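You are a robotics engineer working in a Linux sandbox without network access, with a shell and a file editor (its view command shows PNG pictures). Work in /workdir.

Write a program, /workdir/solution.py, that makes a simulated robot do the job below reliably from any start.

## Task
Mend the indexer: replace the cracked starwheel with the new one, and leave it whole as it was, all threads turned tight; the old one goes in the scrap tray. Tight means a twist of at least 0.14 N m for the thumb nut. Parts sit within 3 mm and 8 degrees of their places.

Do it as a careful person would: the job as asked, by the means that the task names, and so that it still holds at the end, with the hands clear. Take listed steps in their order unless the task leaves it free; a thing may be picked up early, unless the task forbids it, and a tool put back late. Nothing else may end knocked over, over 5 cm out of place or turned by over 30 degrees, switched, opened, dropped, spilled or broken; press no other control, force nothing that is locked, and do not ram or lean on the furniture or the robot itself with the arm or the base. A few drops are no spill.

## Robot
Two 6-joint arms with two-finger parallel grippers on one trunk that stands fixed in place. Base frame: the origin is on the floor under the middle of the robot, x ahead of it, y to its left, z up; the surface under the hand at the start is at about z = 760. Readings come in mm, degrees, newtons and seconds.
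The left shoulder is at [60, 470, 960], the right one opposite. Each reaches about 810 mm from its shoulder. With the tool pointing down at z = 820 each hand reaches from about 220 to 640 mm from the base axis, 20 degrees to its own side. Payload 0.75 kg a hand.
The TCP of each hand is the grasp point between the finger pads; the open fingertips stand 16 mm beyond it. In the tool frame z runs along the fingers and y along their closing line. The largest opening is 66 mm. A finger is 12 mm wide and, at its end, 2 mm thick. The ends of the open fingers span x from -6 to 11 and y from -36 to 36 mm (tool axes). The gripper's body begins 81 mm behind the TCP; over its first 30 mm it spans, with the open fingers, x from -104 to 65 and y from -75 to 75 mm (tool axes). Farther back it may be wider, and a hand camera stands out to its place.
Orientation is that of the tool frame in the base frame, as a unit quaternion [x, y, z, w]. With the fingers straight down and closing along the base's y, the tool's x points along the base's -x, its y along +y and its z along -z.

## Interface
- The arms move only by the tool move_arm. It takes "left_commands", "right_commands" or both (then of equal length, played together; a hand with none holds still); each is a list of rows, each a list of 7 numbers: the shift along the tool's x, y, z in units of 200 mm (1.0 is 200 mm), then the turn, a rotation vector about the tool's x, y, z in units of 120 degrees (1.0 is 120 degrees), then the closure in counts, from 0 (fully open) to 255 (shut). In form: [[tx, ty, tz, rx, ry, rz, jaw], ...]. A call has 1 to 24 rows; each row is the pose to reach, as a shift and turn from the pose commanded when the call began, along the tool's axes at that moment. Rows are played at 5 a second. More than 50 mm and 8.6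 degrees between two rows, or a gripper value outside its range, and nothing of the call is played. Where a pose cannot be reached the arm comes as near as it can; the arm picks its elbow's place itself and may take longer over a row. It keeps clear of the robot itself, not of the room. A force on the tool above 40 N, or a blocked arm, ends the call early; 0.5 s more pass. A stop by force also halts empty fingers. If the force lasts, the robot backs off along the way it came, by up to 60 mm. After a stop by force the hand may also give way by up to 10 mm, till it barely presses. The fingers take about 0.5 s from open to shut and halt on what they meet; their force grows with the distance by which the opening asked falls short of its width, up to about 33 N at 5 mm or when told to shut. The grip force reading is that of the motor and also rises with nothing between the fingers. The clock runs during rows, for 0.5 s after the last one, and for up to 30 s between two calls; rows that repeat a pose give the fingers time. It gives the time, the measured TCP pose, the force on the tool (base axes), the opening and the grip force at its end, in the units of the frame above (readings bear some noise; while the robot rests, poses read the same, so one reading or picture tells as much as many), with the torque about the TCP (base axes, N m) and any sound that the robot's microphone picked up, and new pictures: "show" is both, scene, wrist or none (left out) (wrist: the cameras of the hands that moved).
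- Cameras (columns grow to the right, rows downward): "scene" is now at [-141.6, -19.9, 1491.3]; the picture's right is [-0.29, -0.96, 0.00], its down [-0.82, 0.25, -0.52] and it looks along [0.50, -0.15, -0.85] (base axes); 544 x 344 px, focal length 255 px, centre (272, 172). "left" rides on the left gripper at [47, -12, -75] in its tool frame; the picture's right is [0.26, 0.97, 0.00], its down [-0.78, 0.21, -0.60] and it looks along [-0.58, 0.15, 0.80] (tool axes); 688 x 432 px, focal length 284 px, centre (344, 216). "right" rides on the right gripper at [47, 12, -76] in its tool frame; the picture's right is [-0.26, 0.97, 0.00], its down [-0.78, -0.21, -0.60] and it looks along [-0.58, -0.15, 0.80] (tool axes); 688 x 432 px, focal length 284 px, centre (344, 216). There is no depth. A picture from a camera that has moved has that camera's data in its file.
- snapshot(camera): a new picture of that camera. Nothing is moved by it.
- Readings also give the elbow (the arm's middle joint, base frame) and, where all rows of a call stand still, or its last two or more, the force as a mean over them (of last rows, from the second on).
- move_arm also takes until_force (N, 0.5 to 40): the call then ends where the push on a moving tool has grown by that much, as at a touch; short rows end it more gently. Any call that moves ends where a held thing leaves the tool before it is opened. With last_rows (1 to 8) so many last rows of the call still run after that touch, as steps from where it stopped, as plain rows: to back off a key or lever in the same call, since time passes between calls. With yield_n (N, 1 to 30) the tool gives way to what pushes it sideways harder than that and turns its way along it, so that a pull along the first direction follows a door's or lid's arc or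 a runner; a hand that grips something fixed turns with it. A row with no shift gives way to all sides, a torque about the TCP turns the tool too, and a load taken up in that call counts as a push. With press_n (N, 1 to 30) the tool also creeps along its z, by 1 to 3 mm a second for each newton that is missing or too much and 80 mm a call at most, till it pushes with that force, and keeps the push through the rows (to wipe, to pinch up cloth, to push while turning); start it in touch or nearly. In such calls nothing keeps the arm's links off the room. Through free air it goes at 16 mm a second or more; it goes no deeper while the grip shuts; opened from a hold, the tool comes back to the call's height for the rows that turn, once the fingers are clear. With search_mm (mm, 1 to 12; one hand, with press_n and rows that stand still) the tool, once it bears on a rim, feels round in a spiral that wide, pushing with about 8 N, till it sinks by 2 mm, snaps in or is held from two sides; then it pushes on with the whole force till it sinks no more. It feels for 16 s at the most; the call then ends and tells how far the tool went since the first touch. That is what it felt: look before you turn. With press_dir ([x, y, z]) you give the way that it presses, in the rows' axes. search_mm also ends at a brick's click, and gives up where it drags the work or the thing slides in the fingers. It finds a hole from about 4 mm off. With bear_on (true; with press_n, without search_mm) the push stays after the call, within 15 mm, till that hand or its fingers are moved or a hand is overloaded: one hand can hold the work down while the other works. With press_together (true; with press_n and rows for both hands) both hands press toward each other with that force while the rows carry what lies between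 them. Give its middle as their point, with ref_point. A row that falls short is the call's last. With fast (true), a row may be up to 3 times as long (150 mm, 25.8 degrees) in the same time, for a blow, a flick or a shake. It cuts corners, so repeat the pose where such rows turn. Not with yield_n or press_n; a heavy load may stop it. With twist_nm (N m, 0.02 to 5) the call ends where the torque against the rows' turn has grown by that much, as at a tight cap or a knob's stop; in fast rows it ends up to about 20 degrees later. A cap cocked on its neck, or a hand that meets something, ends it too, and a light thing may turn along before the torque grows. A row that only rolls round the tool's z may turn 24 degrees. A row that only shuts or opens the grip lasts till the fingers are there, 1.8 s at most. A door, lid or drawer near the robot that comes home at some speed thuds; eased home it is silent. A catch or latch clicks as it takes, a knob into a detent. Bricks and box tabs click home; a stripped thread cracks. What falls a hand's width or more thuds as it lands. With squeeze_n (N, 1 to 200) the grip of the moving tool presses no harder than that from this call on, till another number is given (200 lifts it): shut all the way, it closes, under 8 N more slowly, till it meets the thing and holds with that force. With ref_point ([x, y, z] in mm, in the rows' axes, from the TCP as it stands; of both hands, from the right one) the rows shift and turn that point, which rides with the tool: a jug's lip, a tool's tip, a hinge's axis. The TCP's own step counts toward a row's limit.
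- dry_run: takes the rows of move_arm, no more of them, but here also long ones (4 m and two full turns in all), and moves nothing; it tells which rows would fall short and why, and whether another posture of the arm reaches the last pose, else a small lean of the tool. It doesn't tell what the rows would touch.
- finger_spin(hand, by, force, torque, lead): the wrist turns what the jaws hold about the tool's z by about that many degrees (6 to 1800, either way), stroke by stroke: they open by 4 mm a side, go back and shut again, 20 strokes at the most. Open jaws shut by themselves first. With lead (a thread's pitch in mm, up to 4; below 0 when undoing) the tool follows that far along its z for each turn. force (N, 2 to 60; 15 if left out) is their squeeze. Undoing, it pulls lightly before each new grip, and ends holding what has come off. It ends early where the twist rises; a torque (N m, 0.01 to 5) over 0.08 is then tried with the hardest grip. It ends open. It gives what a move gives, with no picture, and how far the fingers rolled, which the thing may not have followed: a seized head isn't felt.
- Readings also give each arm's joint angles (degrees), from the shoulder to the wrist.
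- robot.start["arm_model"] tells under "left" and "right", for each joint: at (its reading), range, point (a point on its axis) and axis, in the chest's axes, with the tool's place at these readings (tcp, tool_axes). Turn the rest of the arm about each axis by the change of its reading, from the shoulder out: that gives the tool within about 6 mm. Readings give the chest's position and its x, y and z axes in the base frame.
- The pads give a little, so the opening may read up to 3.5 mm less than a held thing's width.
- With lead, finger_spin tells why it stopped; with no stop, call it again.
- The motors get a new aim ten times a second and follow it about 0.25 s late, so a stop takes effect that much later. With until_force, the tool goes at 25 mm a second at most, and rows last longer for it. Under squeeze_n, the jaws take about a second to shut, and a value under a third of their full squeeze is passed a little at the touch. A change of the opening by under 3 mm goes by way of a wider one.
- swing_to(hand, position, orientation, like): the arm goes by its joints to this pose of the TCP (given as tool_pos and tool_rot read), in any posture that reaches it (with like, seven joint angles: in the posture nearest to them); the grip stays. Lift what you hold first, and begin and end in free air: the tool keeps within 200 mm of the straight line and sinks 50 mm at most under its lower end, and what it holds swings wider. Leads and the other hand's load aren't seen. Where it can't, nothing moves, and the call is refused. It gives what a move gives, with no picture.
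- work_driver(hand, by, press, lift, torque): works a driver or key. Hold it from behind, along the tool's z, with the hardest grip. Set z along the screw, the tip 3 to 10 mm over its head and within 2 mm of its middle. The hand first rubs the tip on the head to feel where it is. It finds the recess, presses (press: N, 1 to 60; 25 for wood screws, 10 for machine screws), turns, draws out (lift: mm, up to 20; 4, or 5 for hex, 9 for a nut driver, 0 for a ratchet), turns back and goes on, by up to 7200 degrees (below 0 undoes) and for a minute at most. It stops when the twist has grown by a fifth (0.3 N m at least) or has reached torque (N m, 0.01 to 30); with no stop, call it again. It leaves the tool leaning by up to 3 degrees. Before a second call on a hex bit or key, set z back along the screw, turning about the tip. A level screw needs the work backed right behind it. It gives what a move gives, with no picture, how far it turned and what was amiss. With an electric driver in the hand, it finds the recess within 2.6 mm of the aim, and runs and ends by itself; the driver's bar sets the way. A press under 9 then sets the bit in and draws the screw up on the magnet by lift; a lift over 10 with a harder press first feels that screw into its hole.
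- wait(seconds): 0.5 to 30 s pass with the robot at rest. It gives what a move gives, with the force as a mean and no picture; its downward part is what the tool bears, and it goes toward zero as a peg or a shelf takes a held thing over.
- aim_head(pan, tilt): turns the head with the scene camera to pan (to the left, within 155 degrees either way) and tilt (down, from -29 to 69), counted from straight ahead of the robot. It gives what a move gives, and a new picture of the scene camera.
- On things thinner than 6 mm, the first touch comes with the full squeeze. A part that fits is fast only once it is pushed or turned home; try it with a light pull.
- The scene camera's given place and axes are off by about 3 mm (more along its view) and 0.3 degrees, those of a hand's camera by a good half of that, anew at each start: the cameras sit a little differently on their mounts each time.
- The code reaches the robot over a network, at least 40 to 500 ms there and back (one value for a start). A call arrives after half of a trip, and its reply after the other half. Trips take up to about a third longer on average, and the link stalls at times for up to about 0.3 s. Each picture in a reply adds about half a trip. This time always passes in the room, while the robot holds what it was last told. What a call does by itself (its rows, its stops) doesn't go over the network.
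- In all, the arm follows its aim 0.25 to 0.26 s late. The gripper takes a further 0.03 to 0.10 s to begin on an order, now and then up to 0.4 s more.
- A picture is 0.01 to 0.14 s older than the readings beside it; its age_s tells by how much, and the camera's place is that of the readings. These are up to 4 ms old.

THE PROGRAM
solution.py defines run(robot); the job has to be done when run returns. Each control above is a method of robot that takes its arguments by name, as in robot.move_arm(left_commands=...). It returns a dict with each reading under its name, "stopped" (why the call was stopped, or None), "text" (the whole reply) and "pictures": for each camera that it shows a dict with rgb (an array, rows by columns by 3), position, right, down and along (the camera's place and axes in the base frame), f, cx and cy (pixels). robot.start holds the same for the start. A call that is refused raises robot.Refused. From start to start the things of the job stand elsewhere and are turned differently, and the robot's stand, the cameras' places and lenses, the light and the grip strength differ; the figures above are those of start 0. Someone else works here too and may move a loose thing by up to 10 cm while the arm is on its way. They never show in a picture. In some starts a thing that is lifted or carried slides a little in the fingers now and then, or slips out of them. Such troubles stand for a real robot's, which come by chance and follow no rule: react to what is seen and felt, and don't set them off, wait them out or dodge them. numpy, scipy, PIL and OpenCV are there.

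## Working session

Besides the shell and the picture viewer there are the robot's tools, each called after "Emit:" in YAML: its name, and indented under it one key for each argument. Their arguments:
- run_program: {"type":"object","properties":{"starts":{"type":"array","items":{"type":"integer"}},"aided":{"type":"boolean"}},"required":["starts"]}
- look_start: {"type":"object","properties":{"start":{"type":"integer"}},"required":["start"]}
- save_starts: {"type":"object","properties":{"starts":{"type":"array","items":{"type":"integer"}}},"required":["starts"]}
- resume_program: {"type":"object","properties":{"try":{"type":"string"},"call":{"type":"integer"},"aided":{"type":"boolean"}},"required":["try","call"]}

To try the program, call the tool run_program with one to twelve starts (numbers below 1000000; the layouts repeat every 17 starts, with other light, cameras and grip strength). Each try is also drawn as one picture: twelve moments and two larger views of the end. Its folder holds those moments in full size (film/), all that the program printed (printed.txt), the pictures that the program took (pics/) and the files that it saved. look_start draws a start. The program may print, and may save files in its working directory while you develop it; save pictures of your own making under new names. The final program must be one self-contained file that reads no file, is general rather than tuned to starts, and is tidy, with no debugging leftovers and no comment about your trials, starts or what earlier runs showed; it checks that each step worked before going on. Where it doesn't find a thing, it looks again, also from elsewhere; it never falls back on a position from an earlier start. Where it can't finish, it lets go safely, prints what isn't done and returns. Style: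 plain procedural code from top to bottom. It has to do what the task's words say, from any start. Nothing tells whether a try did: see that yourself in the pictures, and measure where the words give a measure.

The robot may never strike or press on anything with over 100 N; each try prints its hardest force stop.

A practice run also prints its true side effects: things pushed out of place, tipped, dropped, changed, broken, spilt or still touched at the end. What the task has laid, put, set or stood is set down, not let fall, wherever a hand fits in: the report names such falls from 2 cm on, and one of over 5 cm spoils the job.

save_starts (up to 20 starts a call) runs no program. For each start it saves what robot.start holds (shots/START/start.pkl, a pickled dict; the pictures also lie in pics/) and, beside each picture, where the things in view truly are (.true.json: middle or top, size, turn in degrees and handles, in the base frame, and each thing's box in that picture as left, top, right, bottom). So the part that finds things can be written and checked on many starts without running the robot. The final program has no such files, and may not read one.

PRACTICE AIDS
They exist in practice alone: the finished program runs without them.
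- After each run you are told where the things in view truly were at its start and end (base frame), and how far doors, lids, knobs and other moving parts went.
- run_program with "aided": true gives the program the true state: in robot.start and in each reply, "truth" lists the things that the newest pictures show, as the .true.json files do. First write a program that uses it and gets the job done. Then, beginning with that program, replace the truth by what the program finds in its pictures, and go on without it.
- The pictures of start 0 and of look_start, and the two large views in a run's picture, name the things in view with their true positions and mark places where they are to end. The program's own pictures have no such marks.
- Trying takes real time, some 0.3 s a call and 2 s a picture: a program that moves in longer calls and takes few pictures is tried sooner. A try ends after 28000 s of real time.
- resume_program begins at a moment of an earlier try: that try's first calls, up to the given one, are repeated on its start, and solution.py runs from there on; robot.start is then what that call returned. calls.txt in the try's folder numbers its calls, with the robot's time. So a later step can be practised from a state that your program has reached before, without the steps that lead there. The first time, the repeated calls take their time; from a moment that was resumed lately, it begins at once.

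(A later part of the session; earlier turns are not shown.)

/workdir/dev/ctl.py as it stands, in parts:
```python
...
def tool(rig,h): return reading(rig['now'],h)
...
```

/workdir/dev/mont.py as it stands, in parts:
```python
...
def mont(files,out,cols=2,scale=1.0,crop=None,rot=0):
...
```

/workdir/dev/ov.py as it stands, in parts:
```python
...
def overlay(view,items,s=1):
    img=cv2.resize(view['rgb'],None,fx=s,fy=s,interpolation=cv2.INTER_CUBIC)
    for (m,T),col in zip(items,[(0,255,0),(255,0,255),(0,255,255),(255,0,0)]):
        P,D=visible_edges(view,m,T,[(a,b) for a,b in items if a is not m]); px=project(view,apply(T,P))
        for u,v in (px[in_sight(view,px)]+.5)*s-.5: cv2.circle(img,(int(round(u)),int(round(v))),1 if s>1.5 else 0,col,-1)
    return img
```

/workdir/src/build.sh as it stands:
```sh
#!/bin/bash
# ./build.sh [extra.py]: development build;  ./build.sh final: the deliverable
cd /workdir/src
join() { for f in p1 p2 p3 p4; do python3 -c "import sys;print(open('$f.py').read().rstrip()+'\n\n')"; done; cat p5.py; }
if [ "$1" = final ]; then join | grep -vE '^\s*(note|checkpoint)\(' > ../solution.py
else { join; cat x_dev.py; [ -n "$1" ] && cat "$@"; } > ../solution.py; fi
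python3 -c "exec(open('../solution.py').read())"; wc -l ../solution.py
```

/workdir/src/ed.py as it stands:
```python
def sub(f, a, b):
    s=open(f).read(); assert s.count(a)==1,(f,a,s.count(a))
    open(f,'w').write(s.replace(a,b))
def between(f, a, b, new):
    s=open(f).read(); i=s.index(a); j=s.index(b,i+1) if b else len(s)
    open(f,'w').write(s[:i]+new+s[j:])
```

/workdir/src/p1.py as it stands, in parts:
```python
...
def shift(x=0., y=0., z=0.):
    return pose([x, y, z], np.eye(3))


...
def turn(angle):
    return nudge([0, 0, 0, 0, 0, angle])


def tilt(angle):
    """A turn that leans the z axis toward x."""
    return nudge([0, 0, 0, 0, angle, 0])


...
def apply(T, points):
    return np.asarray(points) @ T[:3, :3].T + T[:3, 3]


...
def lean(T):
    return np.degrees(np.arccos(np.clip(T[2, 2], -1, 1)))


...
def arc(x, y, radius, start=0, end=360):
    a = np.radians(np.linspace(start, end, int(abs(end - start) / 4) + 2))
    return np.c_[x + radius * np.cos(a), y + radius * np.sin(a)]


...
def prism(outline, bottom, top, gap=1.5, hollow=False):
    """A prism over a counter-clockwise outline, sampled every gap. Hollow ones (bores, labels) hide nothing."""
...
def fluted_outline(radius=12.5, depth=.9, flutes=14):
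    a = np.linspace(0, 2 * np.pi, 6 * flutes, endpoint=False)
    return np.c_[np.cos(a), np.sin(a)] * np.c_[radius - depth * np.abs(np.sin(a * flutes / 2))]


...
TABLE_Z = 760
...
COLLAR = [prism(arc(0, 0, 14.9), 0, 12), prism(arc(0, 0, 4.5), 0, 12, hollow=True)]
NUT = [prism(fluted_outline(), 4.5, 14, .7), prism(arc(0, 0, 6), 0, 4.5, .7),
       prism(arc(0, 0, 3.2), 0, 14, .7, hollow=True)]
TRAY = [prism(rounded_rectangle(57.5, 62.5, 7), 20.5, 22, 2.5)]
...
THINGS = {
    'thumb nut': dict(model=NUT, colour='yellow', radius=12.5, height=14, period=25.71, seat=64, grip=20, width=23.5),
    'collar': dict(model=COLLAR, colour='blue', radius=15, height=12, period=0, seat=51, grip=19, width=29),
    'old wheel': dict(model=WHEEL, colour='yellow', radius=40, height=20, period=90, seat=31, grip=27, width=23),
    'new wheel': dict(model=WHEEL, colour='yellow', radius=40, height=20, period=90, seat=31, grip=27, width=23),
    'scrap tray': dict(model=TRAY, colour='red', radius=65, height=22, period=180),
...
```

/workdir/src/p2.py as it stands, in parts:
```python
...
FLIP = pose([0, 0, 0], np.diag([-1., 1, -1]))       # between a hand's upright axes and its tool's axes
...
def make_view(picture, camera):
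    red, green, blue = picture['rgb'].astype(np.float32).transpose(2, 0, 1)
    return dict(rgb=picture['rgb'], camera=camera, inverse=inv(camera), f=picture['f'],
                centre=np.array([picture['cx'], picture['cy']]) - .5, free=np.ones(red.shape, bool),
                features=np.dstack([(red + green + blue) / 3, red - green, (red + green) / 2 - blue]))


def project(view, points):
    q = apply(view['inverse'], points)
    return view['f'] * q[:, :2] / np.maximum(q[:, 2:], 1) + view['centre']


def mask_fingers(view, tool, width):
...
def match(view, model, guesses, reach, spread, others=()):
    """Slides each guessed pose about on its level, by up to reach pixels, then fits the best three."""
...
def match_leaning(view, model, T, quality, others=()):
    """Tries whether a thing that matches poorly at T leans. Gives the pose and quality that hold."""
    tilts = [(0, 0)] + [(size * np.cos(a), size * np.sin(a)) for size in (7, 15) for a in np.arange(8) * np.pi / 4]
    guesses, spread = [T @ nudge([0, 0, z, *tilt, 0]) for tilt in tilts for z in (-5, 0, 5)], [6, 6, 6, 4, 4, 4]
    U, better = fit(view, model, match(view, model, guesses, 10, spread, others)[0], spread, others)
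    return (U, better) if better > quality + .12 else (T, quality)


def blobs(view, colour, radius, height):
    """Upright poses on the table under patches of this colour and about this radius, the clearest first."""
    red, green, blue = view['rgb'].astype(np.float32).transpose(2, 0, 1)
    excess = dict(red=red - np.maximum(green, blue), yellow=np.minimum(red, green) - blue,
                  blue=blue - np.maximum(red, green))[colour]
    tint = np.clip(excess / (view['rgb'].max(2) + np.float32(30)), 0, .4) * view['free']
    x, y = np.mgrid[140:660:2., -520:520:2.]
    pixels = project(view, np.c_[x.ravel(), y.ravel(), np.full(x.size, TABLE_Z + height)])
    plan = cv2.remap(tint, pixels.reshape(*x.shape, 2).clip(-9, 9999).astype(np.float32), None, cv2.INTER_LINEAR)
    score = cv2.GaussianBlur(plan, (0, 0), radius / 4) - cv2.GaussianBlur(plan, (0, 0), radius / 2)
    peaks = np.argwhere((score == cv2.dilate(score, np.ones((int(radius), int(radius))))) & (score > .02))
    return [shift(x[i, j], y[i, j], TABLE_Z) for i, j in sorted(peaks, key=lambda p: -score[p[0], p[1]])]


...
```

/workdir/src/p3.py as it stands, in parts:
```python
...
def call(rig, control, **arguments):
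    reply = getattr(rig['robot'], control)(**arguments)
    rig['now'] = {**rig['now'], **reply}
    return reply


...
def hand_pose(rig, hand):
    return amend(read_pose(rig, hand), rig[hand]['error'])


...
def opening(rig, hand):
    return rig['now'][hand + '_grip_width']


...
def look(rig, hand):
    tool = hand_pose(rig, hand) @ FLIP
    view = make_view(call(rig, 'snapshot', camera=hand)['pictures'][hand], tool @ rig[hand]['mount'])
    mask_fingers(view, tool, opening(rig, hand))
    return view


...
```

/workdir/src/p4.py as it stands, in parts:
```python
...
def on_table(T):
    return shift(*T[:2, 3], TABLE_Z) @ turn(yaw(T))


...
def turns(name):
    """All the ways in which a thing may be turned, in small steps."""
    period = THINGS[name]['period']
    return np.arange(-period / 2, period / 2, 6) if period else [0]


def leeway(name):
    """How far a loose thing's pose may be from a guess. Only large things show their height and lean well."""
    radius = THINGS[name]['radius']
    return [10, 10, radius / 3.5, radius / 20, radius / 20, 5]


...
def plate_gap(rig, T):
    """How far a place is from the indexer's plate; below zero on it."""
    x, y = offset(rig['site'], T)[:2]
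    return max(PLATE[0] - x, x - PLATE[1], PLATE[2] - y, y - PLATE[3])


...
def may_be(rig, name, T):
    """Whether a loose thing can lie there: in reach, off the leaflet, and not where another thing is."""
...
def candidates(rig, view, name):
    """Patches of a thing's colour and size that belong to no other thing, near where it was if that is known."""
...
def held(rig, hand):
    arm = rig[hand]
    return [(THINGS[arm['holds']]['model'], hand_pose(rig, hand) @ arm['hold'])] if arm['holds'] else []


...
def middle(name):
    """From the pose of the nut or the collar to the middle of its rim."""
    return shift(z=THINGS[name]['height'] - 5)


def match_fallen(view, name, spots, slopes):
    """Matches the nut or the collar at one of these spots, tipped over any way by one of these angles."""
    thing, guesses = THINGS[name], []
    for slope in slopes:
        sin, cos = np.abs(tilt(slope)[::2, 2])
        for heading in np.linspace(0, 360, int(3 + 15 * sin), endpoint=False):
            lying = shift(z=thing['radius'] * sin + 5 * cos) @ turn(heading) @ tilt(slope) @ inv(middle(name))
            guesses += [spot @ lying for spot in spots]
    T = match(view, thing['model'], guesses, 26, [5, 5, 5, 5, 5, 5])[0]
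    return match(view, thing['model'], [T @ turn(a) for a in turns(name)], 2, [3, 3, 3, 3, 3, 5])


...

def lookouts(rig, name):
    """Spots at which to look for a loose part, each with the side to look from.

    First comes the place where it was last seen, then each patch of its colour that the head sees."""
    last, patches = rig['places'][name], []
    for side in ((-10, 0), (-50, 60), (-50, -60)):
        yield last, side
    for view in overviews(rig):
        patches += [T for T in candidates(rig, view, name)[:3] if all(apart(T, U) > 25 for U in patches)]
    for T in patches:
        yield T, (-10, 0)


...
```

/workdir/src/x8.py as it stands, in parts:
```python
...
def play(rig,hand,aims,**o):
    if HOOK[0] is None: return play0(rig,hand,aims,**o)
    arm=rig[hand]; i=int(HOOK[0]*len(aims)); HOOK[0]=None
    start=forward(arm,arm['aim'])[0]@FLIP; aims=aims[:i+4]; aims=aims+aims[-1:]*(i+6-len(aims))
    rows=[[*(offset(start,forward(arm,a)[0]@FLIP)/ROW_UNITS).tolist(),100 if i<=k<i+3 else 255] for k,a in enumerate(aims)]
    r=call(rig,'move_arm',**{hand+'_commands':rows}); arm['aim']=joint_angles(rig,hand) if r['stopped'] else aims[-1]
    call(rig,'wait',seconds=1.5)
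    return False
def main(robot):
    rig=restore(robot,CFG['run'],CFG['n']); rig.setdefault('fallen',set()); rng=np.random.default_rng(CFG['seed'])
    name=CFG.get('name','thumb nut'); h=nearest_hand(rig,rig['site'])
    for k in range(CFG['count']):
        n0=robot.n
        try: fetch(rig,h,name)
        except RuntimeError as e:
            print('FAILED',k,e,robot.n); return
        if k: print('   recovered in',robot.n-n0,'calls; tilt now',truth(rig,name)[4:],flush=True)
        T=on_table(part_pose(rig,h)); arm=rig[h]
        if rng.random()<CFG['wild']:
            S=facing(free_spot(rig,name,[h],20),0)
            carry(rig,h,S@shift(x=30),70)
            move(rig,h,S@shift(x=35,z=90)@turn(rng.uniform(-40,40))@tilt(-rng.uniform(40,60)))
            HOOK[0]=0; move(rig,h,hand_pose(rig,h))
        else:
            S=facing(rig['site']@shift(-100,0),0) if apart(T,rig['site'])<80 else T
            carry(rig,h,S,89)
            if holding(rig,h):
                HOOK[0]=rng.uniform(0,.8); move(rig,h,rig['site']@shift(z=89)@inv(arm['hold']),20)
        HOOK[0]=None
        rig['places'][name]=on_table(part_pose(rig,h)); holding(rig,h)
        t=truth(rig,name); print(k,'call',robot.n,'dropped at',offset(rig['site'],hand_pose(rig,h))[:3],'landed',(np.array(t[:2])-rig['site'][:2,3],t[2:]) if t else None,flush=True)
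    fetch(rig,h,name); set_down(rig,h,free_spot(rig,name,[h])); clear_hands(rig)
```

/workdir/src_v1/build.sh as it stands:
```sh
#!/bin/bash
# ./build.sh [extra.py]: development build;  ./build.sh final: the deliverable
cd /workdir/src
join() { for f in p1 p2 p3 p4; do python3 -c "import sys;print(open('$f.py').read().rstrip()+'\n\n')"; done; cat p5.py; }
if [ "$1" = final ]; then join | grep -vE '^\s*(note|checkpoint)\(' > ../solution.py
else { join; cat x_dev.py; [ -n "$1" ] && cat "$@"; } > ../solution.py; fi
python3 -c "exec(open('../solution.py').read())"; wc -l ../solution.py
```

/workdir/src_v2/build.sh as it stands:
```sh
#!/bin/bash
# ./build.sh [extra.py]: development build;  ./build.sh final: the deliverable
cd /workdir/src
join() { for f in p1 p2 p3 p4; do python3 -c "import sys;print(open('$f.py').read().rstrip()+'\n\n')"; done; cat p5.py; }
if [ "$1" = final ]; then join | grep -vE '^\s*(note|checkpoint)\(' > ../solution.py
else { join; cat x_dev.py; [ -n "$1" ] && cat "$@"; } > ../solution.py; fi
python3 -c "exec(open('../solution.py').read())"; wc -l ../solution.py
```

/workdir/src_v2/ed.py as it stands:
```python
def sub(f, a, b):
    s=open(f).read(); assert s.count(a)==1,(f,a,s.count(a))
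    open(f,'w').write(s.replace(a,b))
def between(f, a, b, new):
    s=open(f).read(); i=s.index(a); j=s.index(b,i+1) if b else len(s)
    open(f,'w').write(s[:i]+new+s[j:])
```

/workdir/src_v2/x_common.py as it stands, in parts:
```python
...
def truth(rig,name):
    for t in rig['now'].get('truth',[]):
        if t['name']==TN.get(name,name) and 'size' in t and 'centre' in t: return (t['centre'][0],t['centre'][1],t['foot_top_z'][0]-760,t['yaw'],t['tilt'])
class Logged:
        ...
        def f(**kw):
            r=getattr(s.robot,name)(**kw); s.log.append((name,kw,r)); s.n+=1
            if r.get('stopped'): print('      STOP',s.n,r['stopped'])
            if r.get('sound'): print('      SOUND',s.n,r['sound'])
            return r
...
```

```bash
cd /workdir; cut -c1-170 runs/026_start209/notes.txt | head -120
```

```text
266 sight thumb nut 0.94 [299.2 106.5 758.7  -0.    0.1  -2.6] (298.0, 108.0, 0.0, -90.0, 0)
269 closer thumb nut 0.97 [300.3 106.6 760.9   0.    0.1  -1.6]
271 closer thumb nut 0.97 [301.1 106.9 760.7   0.    0.   -0.3]
273 grasp thumb nut 23.80 [ -0.2   0.  -19.3   0.    0.2  -0.3]
279 site 0.78 [ 0.2 -0.3  0.3 -0.1  0.   0.2] [5.  0.5 0.6 1.9 0.8 0.1]
279 on post thumb nut 0.23 [ 0.1 -0.  72.8 -0.   0.  -1.6] (290.0, 99.0, 0.0, -44.0, 180)
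281    fallen 0.36 0.34 177.79 [ 427.9   71.3  791.4 -148.2  -98.5   -1.4]
281    fallen 0.36 0.67 99.51 [ 407.9   35.   772.4 -111.    32.    85.7]
281 sight thumb nut 0.67 [ 407.9   35.   772.4 -111.    32.    85.7] (290.0, 99.0, 0.0, -44.0, 180)
283    fallen 0.33 0.26 179.44 [ 409.4   44.   792.6 -162.3   76.6    0.3]
283    fallen 0.33 0.38 109.04 [415.1  48.1 813.7 101.5  71.8 -76.5]
283 sight thumb nut 0.38 [415.1  48.1 813.7 101.5  71.8 -76.5] (290.0, 99.0, 0.0, -44.0, 180)
286    fallen 0.71 0.70 179.54 [412.2  75.1 792.4   8.5 179.7   0.7]
286    fallen 0.71 0.60 107.33 [404.6  55.6 794.1 126.8  30.1 -91.3]
286 sight thumb nut 0.71 [419.9  73.2 759.9   0.   -0.   -6.9] (290.0, 99.0, 0.0, -44.0, 180)
288    fallen 0.60 0.68 179.56 [ 422.5   61.6  813.     1.4 -179.7    0.5]
288    fallen 0.68 0.71 98.81 [ 420.2   37.3  772.5 -109.4   44.2   92.8]
288 sight thumb nut 0.68 [ 422.5   61.6  813.     1.4 -179.7    0.5] (290.0, 99.0, 0.0, -44.0, 180)
288    fallen 0.84 0.89 176.69 [ 293.5   99.6  775.1 -154.7   87.9    4.1]
288    fallen 0.89 0.67 68.52 [292.8 105.6 767.1  48.9  56.3 -74.3]
288 sight thumb nut 0.89 [ 293.5   99.6  775.1 -154.7   87.9    4.1] (290.0, 99.0, 0.0, -44.0, 180)
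290    fallen 0.88 0.82 179.00 [ 292.9   98.1  773.8 -107.8  143.     0.5]
290    fallen 0.88 0.73 26.76 [ 298.7   99.2  757.    37.8    0.8 -156.4]
290 sight thumb nut 0.88 [293.2  98.2 755.7  -0.1   0.1 -58.4] (290.0, 99.0, 0.0, -44.0, 180)
293 closer thumb nut 0.80 [293.6  98.2 754.5  -0.1   0.2  -5.9]
295 closer thumb nut 0.84 [293.4  98.  756.8  -0.    0.2  -5.8]
298 grasp thumb nut 23.40 [ -0.3   0.  -19.6  -0.1  -0.2   0.1]
306    fallen 0.41 0.44 179.63 [351.   83.2 773.2 173.6 -47.2  -0.6]
306    fallen 0.44 0.59 110.32 [ 355.5   84.   776.7 -133.8    7.5   89.3]
306 sight thumb nut 0.59 [ 355.5   84.   776.7 -133.8    7.5   89.3] (292.0, 132.0, 0.0, 144.0, 0)
306    fallen 0.93 0.63 178.15 [ 294.4  130.8  779.4 -160.2  -78.1   -0.8]
306    fallen 0.93 0.81 27.68 [296.4 137.1 761.5  26.6  17.  -98.6]
306 sight thumb nut 0.93 [294.4 131.  761.    0.    0.    0.5] (292.0, 132.0, 0.0, 144.0, 0)
308    fallen 0.96 0.65 179.55 [294.8 131.2 779.2  -1.7 179.7   0.5]
308    fallen 0.96 0.73 24.14 [ 300.2  131.4  760.2   37.1    1.9 -173.9]
308 sight thumb nut 0.96 [294.8 131.2 760.8   0.    0.    1.9] (292.0, 132.0, 0.0, 144.0, 0)
311 closer thumb nut 0.97 [ 294.7  130.6  758.2    0.     0.2 -101.5]
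314 closer thumb nut 0.94 [ 295.7  132.3  760.7    0.     0.1 -100.7]
317 grasp thumb nut 23.80 [  0.    0.  -20.1   0.1  -0.1  -0.2]
325    fallen 0.37 0.44 177.29 [ 351.6   86.   772.7   30.8 -174.9   -2. ]
325    fallen 0.44 0.75 107.77 [ 347.4   90.3  779.5 -144.9    2.   105.7]
325 sight thumb nut 0.75 [ 347.4   90.3  779.5 -144.9    2.   105.7] (287.0, 123.0, 0.0, 140.0, 180)
327    fallen 0.37 0.39 179.10 [355.   83.9 773.3 160.3  80.   -0.3]
327    fallen 0.39 0.71 71.55 [340.7  92.9 784.8   3.1  71.5   2.6]
327 sight thumb nut 0.71 [340.7  92.9 784.8   3.1  71.5   2.6] (287.0, 123.0, 0.0, 140.0, 180)
330 closer thumb nut 0.76 [342.2  93.2 781.7   3.   71.5   2.5]
333 closer thumb nut 0.49 [346.5  95.  771.1   6.6  71.1   7.5]
336    fallen 0.32 0.42 179.23 [ 346.6   92.9  792.4   19.4 -178.2    0.5]
336    fallen 0.42 0.78 110.01 [ 357.    91.7  791.6 -143.3   -8.2  100.2]
336 sight thumb nut 0.78 [ 357.    91.7  791.6 -143.3   -8.2  100.2] (287.0, 123.0, 0.0, 140.0, 180)
338    fallen 0.42 0.48 177.35 [358.6  83.2 772.1 -25.3 177.   -3.7]
338    fallen 0.48 0.70 72.38 [345.4  94.4 772.1   7.7  72.1   8.7]
338 sight thumb nut 0.70 [345.4  94.4 772.1   7.7  72.1   8.7] (287.0, 123.0, 0.0, 140.0, 180)
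341 closer thumb nut 0.75 [343.   93.4 780.8   4.5  72.2   4.4]
343 closer thumb nut 0.48 [345.   94.7 774.    8.   71.8   9.2]
346    fallen 0.36 0.43 179.18 [ 347.1   93.2  792.2 -132.8 -121.     1.1]
346    fallen 0.43 0.78 109.30 [ 356.9   91.8  792.7 -142.7   -7.9  101.1]
346 sight thumb nut 0.78 [ 356.9   91.8  792.7 -142.7   -7.9  101.1] (287.0, 123.0, 0.0, 140.0, 180)
348    fallen 0.36 0.46 177.46 [358.2  83.6 774.1 -23.3 177.3  -3.6]
348    fallen 0.46 0.74 73.10 [341.2  93.1 784.8   3.9  73.    3.7]
348 sight thumb nut 0.74 [341.2  93.1 784.8   3.9  73.    3.7] (287.0, 123.0, 0.0, 140.0, 180)
350 closer thumb nut 0.74 [341.6  93.4 783.6   3.4  73.    3.1]
353 closer thumb nut 0.47 [345.6  95.2 772.    7.2  72.6   8.2]
356    fallen 0.36 0.36 179.00 [353.8  94.4 773.8 -18.3 178.8   1.5]
356    fallen 0.36 0.80 70.97 [339.5  91.6 785.2  -8.3  70.7 -13.6]
356 sight thumb nut 0.80 [339.5  91.6 785.2  -8.3  70.7 -13.6] (287.0, 123.0, 0.0, 140.0, 180)
358    fallen 0.35 0.45 177.68 [ 356.2   83.3  770.4 -115.7  137.2   -3.6]
358    fallen 0.45 0.80 69.66 [344.   84.6 774.6  -0.1  69.7  -1.9]
358 sight thumb nut 0.80 [344.   84.6 774.6  -0.1  69.7  -1.9] (287.0, 123.0, 0.0, 140.0, 180)
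361 closer thumb nut 0.67 [343.8  82.6 777.   -8.7  69.2 -14.1]
363 closer thumb nut 0.74 [345.7  84.7 773.1  -8.7  69.2 -14.3]
364       move l [358.2  80.4 795.7] [-1.   4.1 -8.5  0.6  0.5  0.1] [-1.7, 1.1, 14.2] 41.20
369    fallen 0.40 0.40 178.51 [ 346.6   92.6  791.5 -154.    92.5    2.3]
369    fallen 0.40 0.81 71.43 [339.2  91.6 785.8   6.6  71.2   7.3]
369 sight thumb nut 0.81 [339.2  91.6 785.8   6.6  71.2   7.3] (287.0, 123.0, 0.0, 140.0, 180)
371    fallen 0.35 0.41 177.79 [347.5  93.4 792.6 169.4 -54.2  -1.2]
371    fallen 0.41 0.81 69.62 [343.8  84.6 775.    0.4  69.6  -1. ]
371 sight thumb nut 0.81 [343.8  84.6 775.    0.4  69.6  -1. ] (287.0, 123.0, 0.0, 140.0, 180)
374 closer thumb nut 0.66 [343.7  85.  777.6  -0.   69.6  -1.7]
377 closer thumb nut 0.78 [345.9  84.2 772.8  -4.1  69.2  -7.8]
378       move l [355.9  84.2 795.4] [ 1.5 -0.2 -8.4  0.  -0.2 -0.4] [-6.6, 6.7, 15.9] 41.50
383    fallen 0.36 0.37 178.81 [ 341.4   88.7  812.7 -156.6   87.8    1.7]
383    fallen 0.37 0.80 71.41 [339.6  91.7 786.    7.5  71.1   8.5]
383 sight thumb nut 0.80 [339.6  91.7 786.    7.5  71.1   8.5] (287.0, 123.0, 0.0, 140.0, 180)
385    fallen 0.33 0.40 176.95 [ 347.3   93.2  793.1 -125.6 -128.7    4.8]
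385    fallen 0.40 0.81 110.17 [ 361.1   83.5  781.4 -146.1   -1.6  102. ]
385 sight thumb nut 0.81 [ 361.1   83.5  781.4 -146.1   -1.6  102. ] (287.0, 123.0, 0.0, 140.0, 180)
388 closer thumb nut 0.71 [ 360.7   81.   784.5  143.4  -12.7 -100.1]
391 closer thumb nut 0.78 [ 363.4   80.4  780.1  147.8   -3.2 -102. ]
396    fallen 0.44 0.43 179.37 [ 348.2   93.1  792.3   16.5 -178.9    0.8]
396    fallen 0.44 0.85 102.80 [ 351.5   92.6  776.2 -140.2    1.7  112. ]
396 sight thumb nut 0.85 [ 351.5   92.6  776.2 -140.2    1.7  112. ] (287.0, 123.0, 0.0, 140.0, 180)
398    fallen 0.32 0.40 178.87 [ 356.6   84.   773.8   -1.3 -179.5    1.6]
398    fallen 0.40 0.70 68.77 [344.7  94.2 776.7   6.7  68.5   8.1]
398 sight thumb nut 0.70 [344.7  94.2 776.7   6.7  68.5   8.1] (287.0, 123.0, 0.0, 140.0, 180)
401 closer thumb nut 0.81 [343.2  93.6 779.8   3.2  69.3   3. ]
403 closer thumb nut 0.79 [344.9  94.6 775.    6.3  69.2   7.7]
409    fallen 0.34 0.41 177.62 [347.5  93.2 791.5 169.4 -53.5  -0.3]
409    fallen 0.41 0.81 107.45 [ 344.6   89.6  798.9 -142.2   -5.1  104.3]
409 sight thumb nut 0.81 [ 344.6   89.6  798.9 -142.2   -5.1  104.3] (287.0, 123.0, 0.0, 140.0, 180)
411    fallen 0.39 0.39 178.32 [ 347.6   92.7  792.6 -142.1 -107.8   -0.6]
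411    fallen 0.39 0.80 68.51 [344.3  94.3 774.6   6.6  68.3   7.6]
411 sight thumb nut 0.80 [344.3  94.3 774.6   6.6  68.3   7.6] (287.0, 123.0, 0.0, 140.0, 180)
414 closer thumb nut 0.80 [344.1  93.9 777.8   5.9  68.9   6.7]
417 closer thumb nut 0.81 [346.1  94.8 772.9   9.   68.4  11.5]
418       move l [355.4  94.5 795.5] [ 2.2  0.1 -8.4  0.  -0.2 -0.1] [-6.1, 4.9, 17.5] 41.90
423    fallen 0.36 0.43 178.59 [ 341.4   90.   811.4   36.7 -175.2   -1.6]
423    fallen 0.43 0.82 107.87 [ 343.7   83.2  800.3  145.2   -3.3 -105.8]
423 sight thumb nut 0.82 [ 343.7   83.2  800.3  145.2   -3.3 -105.8] (287.0, 123.0, 0.0, 140.0, 180)
425    fallen 0.42 0.42 178.13 [ 347.6   92.5  793.3  -11.8 -178.5   -2.3]
425    fallen 0.42 0.81 68.93 [344.   93.7 776.2   5.8  68.7   6.9]
425 sight thumb nut 0.81 [344.   93.7 776.2   5.8  68.7   6.9] (287.0, 123.0, 0.0, 140.0, 180)
428 closer thumb nut 0.79 [343.4  93.2 779.4   9.1  69.1  11.4]
430 closer thumb nut 0.78 [345.2  94.8 774.1   8.1  69.4  10.1]
436    fallen 0.39 0.41 178.15 [ 341.7   89.8  812.1   44.3 -173.8   -2.7]
436    fallen 0.41 0.77 70.74 [339.4  92.  786.3   4.6  70.6   4.5]
436 sight thumb nut 0.77 [339.4  92.  786.3   4.6  70.6   4.5] (287.0, 123.0, 0.0, 140.0, 180)
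438    fallen 0.39 0.41 179.28 [ 346.5   93.1  792.  -166.4   67.1   -0.7]
438    fallen 0.41 0.80 69.44 [343.9  84.2 774.7   2.3  69.4   1.7]
438 sight thumb nut 0.80 [343.9  84.2 774.7   2.3  69.4   1.7] (287.0, 123.0, 0.0, 140.0, 180)
```

```bash
cd /workdir; python3 - <<'E'
exec(open('/workdir/dev/ov.py').read())
st,L=pickle.load(open('runs/026_start209/log.pkl','rb'))
P={i+264:r['pictures']['left']['rgb'] for i,(n,kw,r) in enumerate(L) if n=='snapshot'}
mont([P[k] for k in (281,286,288,290,295,325)],'dev/m.png',cols=3,scale=1.25,crop=(130,0,560,310))
E
```

```text
(no output)
```

View /workdir/dev/m.png

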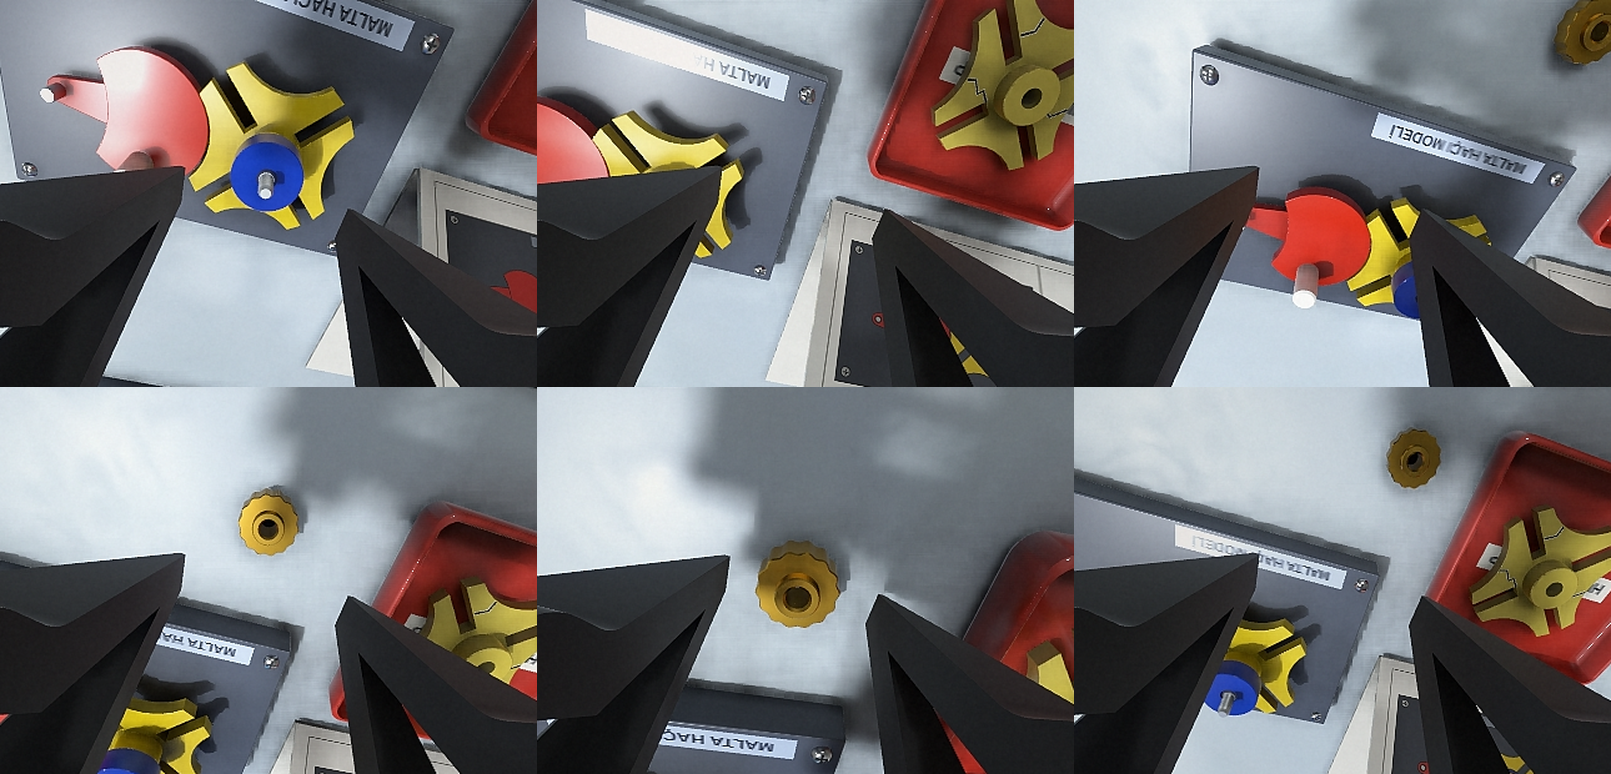

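```bash
cd /workdir/src; python3 - <<'E'
from ed import sub, between
sub('p1.py','''NUT = [prism(fluted_outline(), 4.5, 14, .7), prism(arc(0, 0, 6), 0, 4.5, .7),
       prism(arc(0, 0, 3.2), 0, 14, .7, hollow=True)]''','''NUT = [prism(fluted_outline(), 4.5, 14, .7), prism(arc(0, 0, 6), 0, 4.5), prism(arc(0, 0, 3.2), 0, 14, .4, hollow=True)]''')
E
cd ..; cat > dev/fl.py <<'E'
exec(open('/workdir/dev/ov.py').read())
exec(open('/workdir/src/p4.py').read())
import json
def note(*a): pass
def rviews(run,base,n):
    """views of a resumed run, with the checkpoint's calibration"""
    st,L=pickle.load(open(f'/workdir/runs/{run}/log.pkl','rb'))
    rig=pickle.load(open(f'/workdir/runs/{base}/ck{n}.pkl','rb')); rig['fallen']=set(); out={}
    for i,(nm,kw,r) in enumerate(L):
        rig['now']={**rig['now'],**r}
        if nm=='snapshot':
            h=kw['camera']; tool=hand_pose(rig,h)@FLIP; v=make_view(r['pictures'][h],tool@rig[h]['mount']); mask_fingers(v,tool,opening(rig,h))
            out[i+n+1]=(v,{t['name']:t for t in r.get('truth',[])},hand_pose(rig,h))
    return rig,out
E
python3 - <<'E'
exec(open('/workdir/dev/fl.py').read())
rig,V=rviews('026_start209','025_start209',263)
name='thumb nut'; ims=[]
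for k in (266,269,271,288,290,293,295,306,308,311,314,325,327):
    v,t,H=V[k]; t=t[name]; spot=shift(*t['centre'][:2],760)
    T,q=match(v,NUT,[spot@turn(a) for a in turns(name)],26,leeway(name))
    U,p=match_fallen(v,name,[spot],[180]); W,w=match_fallen(v,name,[spot],range(30,151,20))
    print(k,t['tilt'],'up %.2f z %.1f down %.2f z %.1f other %.2f %.0f'%(q,T[2,3]-760,p,U[2,3]-774,w,lean(W)))
    if k in (290,293,295):
        c=project(v,[T[:3,3]])[0].astype(int)*4
        for X in (T,U): ims.append(overlay(v,[(NUT,X)],4)[c[1]-170:c[1]+230,c[0]-200:c[0]+200])
mont(ims,'dev/m.png',cols=3)
E
```

```text
266 0 up 0.94 z -1.3 down 0.69 z -0.9 other 0.81 31
269 0 up 0.96 z 1.0 down 0.71 z 5.7 other 0.62 28
271 0 up 0.97 z 0.7 down 0.67 z 5.1 other 0.66 29
288 180 up 0.79 z -1.7 down 0.91 z 1.1 other 0.57 30
290 180 up 0.84 z -4.1 down 0.82 z 0.8 other 0.63 25
293 180 up 0.81 z -4.3 down 0.81 z 0.8 other 0.72 26
295 180 up 0.78 z -2.9 down 0.88 z 1.3 other 0.56 31
306 0 up 0.94 z 1.2 down 0.86 z 1.5 other 0.81 28
308 0 up 0.97 z 1.2 down 0.72 z 5.5 other 0.59 29
311 0 up 0.97 z -1.5 down 0.66 z 2.0 other 0.76 29
314 0 up 0.93 z 0.9 down 0.69 z 5.2 other 0.61 29
325 180 up 0.87 z -2.0 down 0.89 z 2.0 other 0.63 27
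327 180 up 0.73 z -1.4 down 0.81 z 2.3 other 0.54 28
```

View /workdir/dev/m.png

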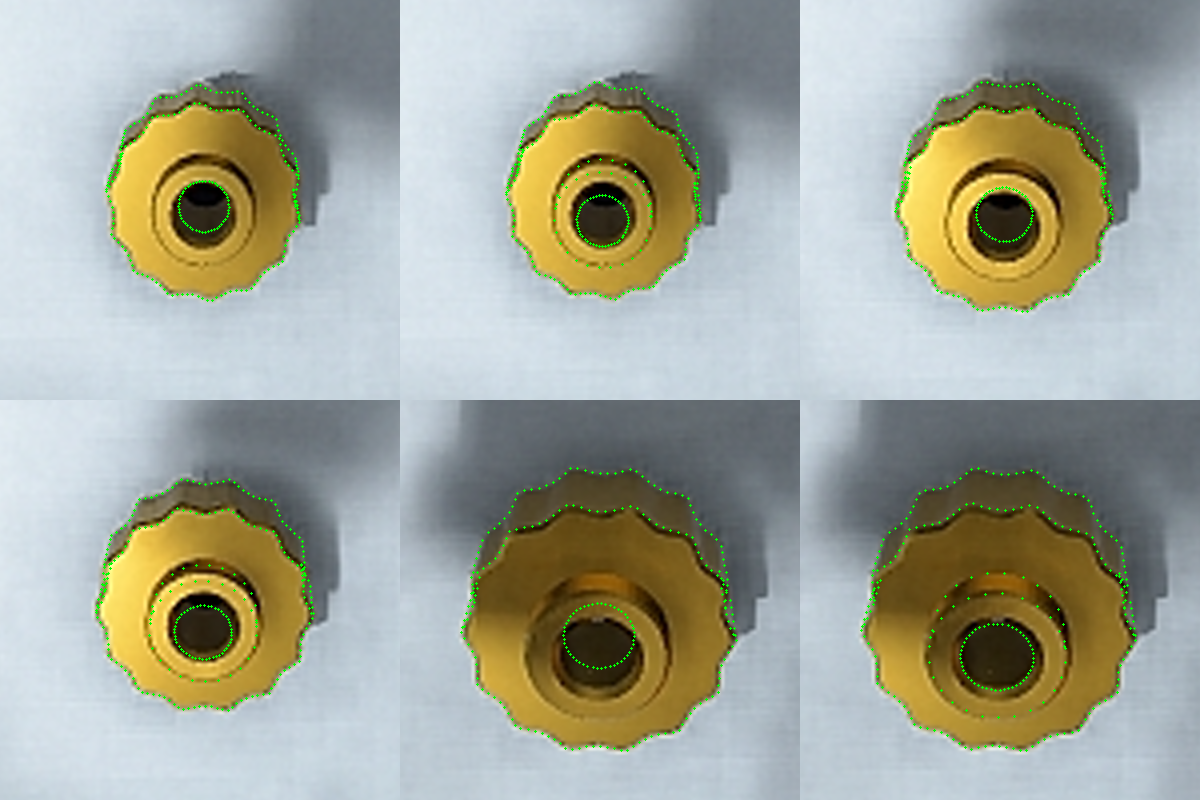

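```bash
cd /workdir/src; python3 - <<'E'
from ed import sub, between
sub('p1.py','''NUT = [prism(fluted_outline(), 4.5, 14, .7), prism(arc(0, 0, 6), 0, 4.5), prism(arc(0, 0, 3.2), 0, 14, .4, hollow=True)]''',
'''NUT = [prism(fluted_outline(), 4.5, 14, .7), prism(arc(0, 0, 6.3), 0, 4.5, 1),
       prism(arc(0, 0, 4.1), 0, 1, .6, hollow=True), prism(arc(0, 0, 3.2), 7, 14, .6, hollow=True)]''')
E
cd ..; cat > dev/t4.py <<'E'
exec(open('/workdir/dev/fl.py').read())
rig,V=rviews('026_start209','025_start209',263)
name='thumb nut'; ims=[]
for k in (266,269,271,288,290,293,295,306,308,311,314,325,327):
    v,t,H=V[k]; t=t[name]; spot=shift(*t['centre'][:2],760)
    T,q=match(v,NUT,[spot@turn(a) for a in turns(name)],26,leeway(name))
    U,p=match_fallen(v,name,[spot],[180]); W,w=match_fallen(v,name,[spot],range(30,151,20))
    print(k,t['tilt'],'up %.2f z %.1f down %.2f z %.1f other %.2f %.0f'%(q,T[2,3]-760,p,U[2,3]-774,w,lean(W)))
E
python3 dev/t4.py
```

```text
266 0 up 0.94 z -1.4 down 0.66 z 2.3 other 0.79 31
269 0 up 0.96 z 1.0 down 0.67 z 5.2 other 0.73 27
271 0 up 0.97 z 0.7 down 0.63 z 5.1 other 0.66 29
288 180 up 0.85 z -1.7 down 0.88 z 1.7 other 0.60 30
290 180 up 0.88 z -3.8 down 0.95 z -0.0 other 0.67 25
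293 180 up 0.84 z -4.0 down 0.92 z 0.4 other 0.73 26
295 180 up 0.82 z -2.9 down 0.93 z 1.3 other 0.59 31
306 0 up 0.93 z 1.2 down 0.65 z 5.8 other 0.82 28
308 0 up 0.97 z 1.1 down 0.67 z 5.6 other 0.70 24
311 0 up 0.97 z -1.6 down 0.66 z 2.8 other 0.78 27
314 0 up 0.94 z 0.9 down 0.64 z 5.1 other 0.52 31
325 180 up 0.89 z -2.0 down 0.84 z 1.4 other 0.65 27
327 180 up 0.77 z -1.3 down 0.84 z 1.6 other 0.71 107
```

```bash
cd /workdir/src; python3 - <<'E'
from ed import sub, between
sub('p2.py','''def blobs(view, colour, radius, height):
    """Upright poses on the table under patches of this colour and about this radius, the clearest first."""
    red, green, blue = view['rgb'].astype(np.float32).transpose(2, 0, 1)
    excess = dict(red=red - np.maximum(green, blue), yellow=np.minimum(red, green) - blue,
                  blue=blue - np.maximum(red, green))[colour]
    tint = np.clip(excess / (view['rgb'].max(2) + np.float32(30)), 0, .4) * view['free']
    x, y = np.mgrid[140:660:2., -520:520:2.]
    pixels = project(view, np.c_[x.ravel(), y.ravel(), np.full(x.size, TABLE_Z + height)])
    plan = cv2.remap(tint, pixels.reshape(*x.shape, 2).clip(-9, 9999).astype(np.float32), None, cv2.INTER_LINEAR)
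''','''def tint(view, colour, points):
    """How strongly the picture shows this colour at a grid of points, from 0 to 0.4."""
    red, green, blue = view['rgb'].astype(np.float32).transpose(2, 0, 1)
    excess = dict(red=red - np.maximum(green, blue), yellow=np.minimum(red, green) - blue,
                  blue=blue - np.maximum(red, green))[colour]
    strength = np.clip(excess / (view['rgb'].max(2) + np.float32(30)), 0, .4) * view['free']
    pixels = project(view, points.reshape(-1, 3)).reshape(len(points), -1, 2)
    return cv2.remap(strength, pixels.clip(-9, 9999).astype(np.float32), None, cv2.INTER_LINEAR)


def blobs(view, colour, radius, height):
    """Upright poses on the table under patches of this colour and about this radius, the clearest first."""
    x, y = np.mgrid[140:660:2., -520:520:2.]
    plan = tint(view, colour, np.dstack([x, y, np.full(x.shape, TABLE_Z + height)]))
''')
between('p4.py','def match_fallen(','def lookouts(','''def match_tipped(view, name, spots, slopes):
    """Matches the nut or the collar at one of these spots, tipped over any way by one of these angles."""
    thing, guesses = THINGS[name], []
    for slope in slopes:
        sin, cos = np.abs(tilt(slope)[::2, 2])
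        for heading in np.linspace(0, 360, int(3 + 15 * sin), endpoint=False):
            lying = shift(z=thing['radius'] * sin + 5 * cos) @ turn(heading) @ tilt(slope) @ inv(middle(name))
            guesses += [spot @ lying for spot in spots]
    T = match(view, thing['model'], guesses, 26, [5, 5, 5, 5, 5, 5])[0]
    return match(view, thing['model'], [T @ turn(a) for a in turns(name)], 2, [3, 3, 3, 3, 3, 5])


def match_fallen(view, name, spots, upright):
    """The best match for a small part that has fallen: upright, upside down or on its rim. It must show its colour."""
    thing, found = THINGS[name], [(*upright, 0), (*match_tipped(view, name, spots, range(30, 151, 20)), -.05)]
    if name == 'thumb nut':
        found.append((*match_tipped(view, name, spots, [180]), .1))
    note('   fallen', *[f'{q:.2f} {lean(T):.0f}' for T, q, _ in found])
    T, quality, _ = max(found, key=lambda f: f[1] + f[2])
    rim = apply(T @ middle(name), np.insert(arc(0, 0, .8 * thing['radius']), 2, 0, axis=1))
    return T, quality * (quality > .72 and np.mean(tint(view, thing['colour'], rim) > .08) > .5)


def sight(rig, hand, name, expected):
    """The pose of a loose thing in one picture of the hand's camera, or None."""
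    thing, view = THINGS[name], look(rig, hand)
    for spot in [expected] + candidates(rig, view, name)[:3]:
        spots = [spot @ shift(z=z) for z in ((0, 18.6, 38.8) if plate_gap(rig, spot) < 8 else (0,))]
        guesses = [S @ turn(a) for S in spots for a in turns(name)]
        T, quality = match(view, thing['model'], guesses, 20 + int(thing['radius'] / 2), leeway(name), held(rig, hand))
        if .3 < quality < .7 and 'wheel' in name:
            T, quality = match_leaning(view, thing['model'], T, quality, held(rig, hand))
        if name in rig['fallen']:
            T, quality = match_fallen(view, name, spots, (T, quality))
        note('sight', name, quality, lean(T), T, truth(rig, name))
        if quality > .66 and may_be(rig, name, T):
            rig['places'][name] = on_table(T)
            return T
    return None


''')
E
sed -n '/^def match_tipped/,/^def track_held/p' p4.py | tail -32; ./build.sh x8.py
```

```text
            rig['places'][name] = on_table(T)
            return T
    return None


def lookouts(rig, name):
    """Spots at which to look for a loose part, each with the side to look from.

    First comes the place where it was last seen, then each patch of its colour that the head sees."""
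    last, patches = rig['places'][name], []
    for side in ((-10, 0), (-50, 60), (-50, -60)):
        yield last, side
    for view in overviews(rig):
        patches += [T for T in candidates(rig, view, name)[:3] if all(apart(T, U) > 25 for U in patches)]
    for T in patches:
        yield T, (-10, 0)


def locate(rig, hand, name):
    """The pose of a loose part, or None if it is at none of its lookouts."""
    for spot, side in lookouts(rig, name):
        fly(rig, hand, facing(shift(*side, 125) @ spot, 0))
        T = sight(rig, hand, name, spot)
        if T is not None and name in rig['fallen']:
            move(rig, hand, drawn_in(rig, hand, shift(*T[:3, 3] + [0, 0, 65])), 15)
            T = sight(rig, hand, name, rig['places'][name])
        if T is not None:
            return T
    return None


def track_held(rig, hand, view):
1368 ../solution.py
```

Emit:
resume_program:
  try: "025_start209"
  call: 263
  aided: true

```text
start 209: the program ran to its end; ended at 967 s after 239 calls; force stops 0; side effects: geneva nut on the floor; picture: runs/027_start209/film.png
truly, at the start (base frame, mm): new starwheel middle [332.0, -176.0, 770.0], turned 133.0 degrees; thrust collar middle [410.0, 62.0, 817.0], turned -90.0 degrees; thumb nut middle [410.0, 62.0, 831.0], turned -90.0 degrees; cracked starwheel middle [410.0, 62.0, 801.0], turned -90.0 degrees; scrap tray top [320.0, 220.0, 764.0], turned -90.0 degrees; indexer leaflet middle [499.0, 359.0, 893.0], turned -90.0 degrees; driver disc middle [412.0, 5.0, 794.0], turned to 0.0 degrees (shut 0.0, open 360.0); scrap tray middle [320.0, 220.0, 771.0], turned -90.0 degrees
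truly, at the end (base frame, mm): new starwheel middle [410.0, 62.0, 801.0], turned -179.0 degrees; thrust collar middle [410.0, 62.0, 817.0], turned -91.0 degrees; cracked starwheel middle [322.0, 215.0, 774.0], turned -90.0 degrees; scrap tray top [320.0, 220.0, 764.0], turned -90.0 degrees; scrap tray middle [320.0, 220.0, 771.0], turned -90.0 degrees; indexer leaflet middle [499.0, 359.0, 893.0], turned -90.0 degrees; driver disc middle [412.0, 5.0, 794.0], turned to -1.2 degrees (shut 0.0, open 360.0)
truly, parts that move: driver disc turns from 0 (shut) to 360 (open) degrees: 0 at the start, -1.2 to 0 on the way, -1.2 at the end
0 call 277 dropped at [ -0.2  -0.1 105.3] landed (array([666., 124.]), (-760.0, 165.0, 180))
FAILED 1 the thumb nut could not be picked up 502
```

```bash
cd /workdir/src; python3 - <<'E'
from ed import sub
sub('x8.py',"aims=aims[:i+4]; aims=aims+aims[-1:]*(i+6-len(aims))","aims=aims[:i+3]; aims=aims+aims[-1:]*(i+3-len(aims))")
sub('x8.py',"100 if i<=k<i+3 else 255","110 if i<=k else 255")
sub('x8.py',"rng.uniform(0,.8)","rng.uniform(0,.6)")
sub('x8.py',"    call(rig,'wait',seconds=1.5)\n","    call(rig,'wait',seconds=1.5); arm['jaw']=110\n")
sub('x8.py',"        t=truth(rig,name); print","        t=truth(rig,name)\n        if t and t[2]<-50: print('FLOOR'); return\n        print")
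E
echo '{"seed":2}' > ../dev/cfg.json; ./build.sh x8.py
```

```text
1370 ../solution.py
```

Emit:
resume_program:
  try: "025_start209"
  call: 263
  aided: true

```text
start 209: the program ran to its end; ended at 1044 s after 275 calls; force stops 0; side effects: none; picture: runs/028_start209/film.png
truly, at the start (base frame, mm): new starwheel middle [332.0, -176.0, 770.0], turned 133.0 degrees; thrust collar middle [410.0, 62.0, 817.0], turned -90.0 degrees; thumb nut middle [410.0, 62.0, 831.0], turned -90.0 degrees; cracked starwheel middle [410.0, 62.0, 801.0], turned -90.0 degrees; scrap tray top [320.0, 220.0, 764.0], turned -90.0 degrees; indexer leaflet middle [499.0, 359.0, 893.0], turned -90.0 degrees; driver disc middle [412.0, 5.0, 794.0], turned to 0.0 degrees (shut 0.0, open 360.0); scrap tray middle [320.0, 220.0, 771.0], turned -90.0 degrees
truly, at the end (base frame, mm): new starwheel middle [410.0, 62.0, 801.0], turned 179.0 degrees; thrust collar middle [410.0, 62.0, 817.0], turned -91.0 degrees; thumb nut middle [369.0, 96.0, 793.0], turned -60.0 degrees; cracked starwheel middle [322.0, 215.0, 774.0], turned -90.0 degrees; scrap tray top [320.0, 220.0, 764.0], turned -90.0 degrees; driver disc middle [412.0, 5.0, 794.0], turned to -1.2 degrees (shut 0.0, open 360.0); scrap tray middle [320.0, 220.0, 771.0], turned -90.0 degrees; indexer leaflet middle [499.0, 359.0, 893.0], turned -90.0 degrees
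truly, parts that move: driver disc turns from 0 (shut) to 360 (open) degrees: 0 at the start, -1.2 to 0 on the way, -1.2 at the end
0 call 280 dropped at [-95.6  23.4  90.5] landed (array([-89.,  14.]), (-5.0, -107.0, 90))
   recovered in 35 calls; tilt now (2,)
1 call 320 dropped at [-98.5  23.9  89.2] landed (array([-44.,  35.]), (17.0, -60.0, 125))
FAILED 2 the thumb nut could not be picked up 538
```

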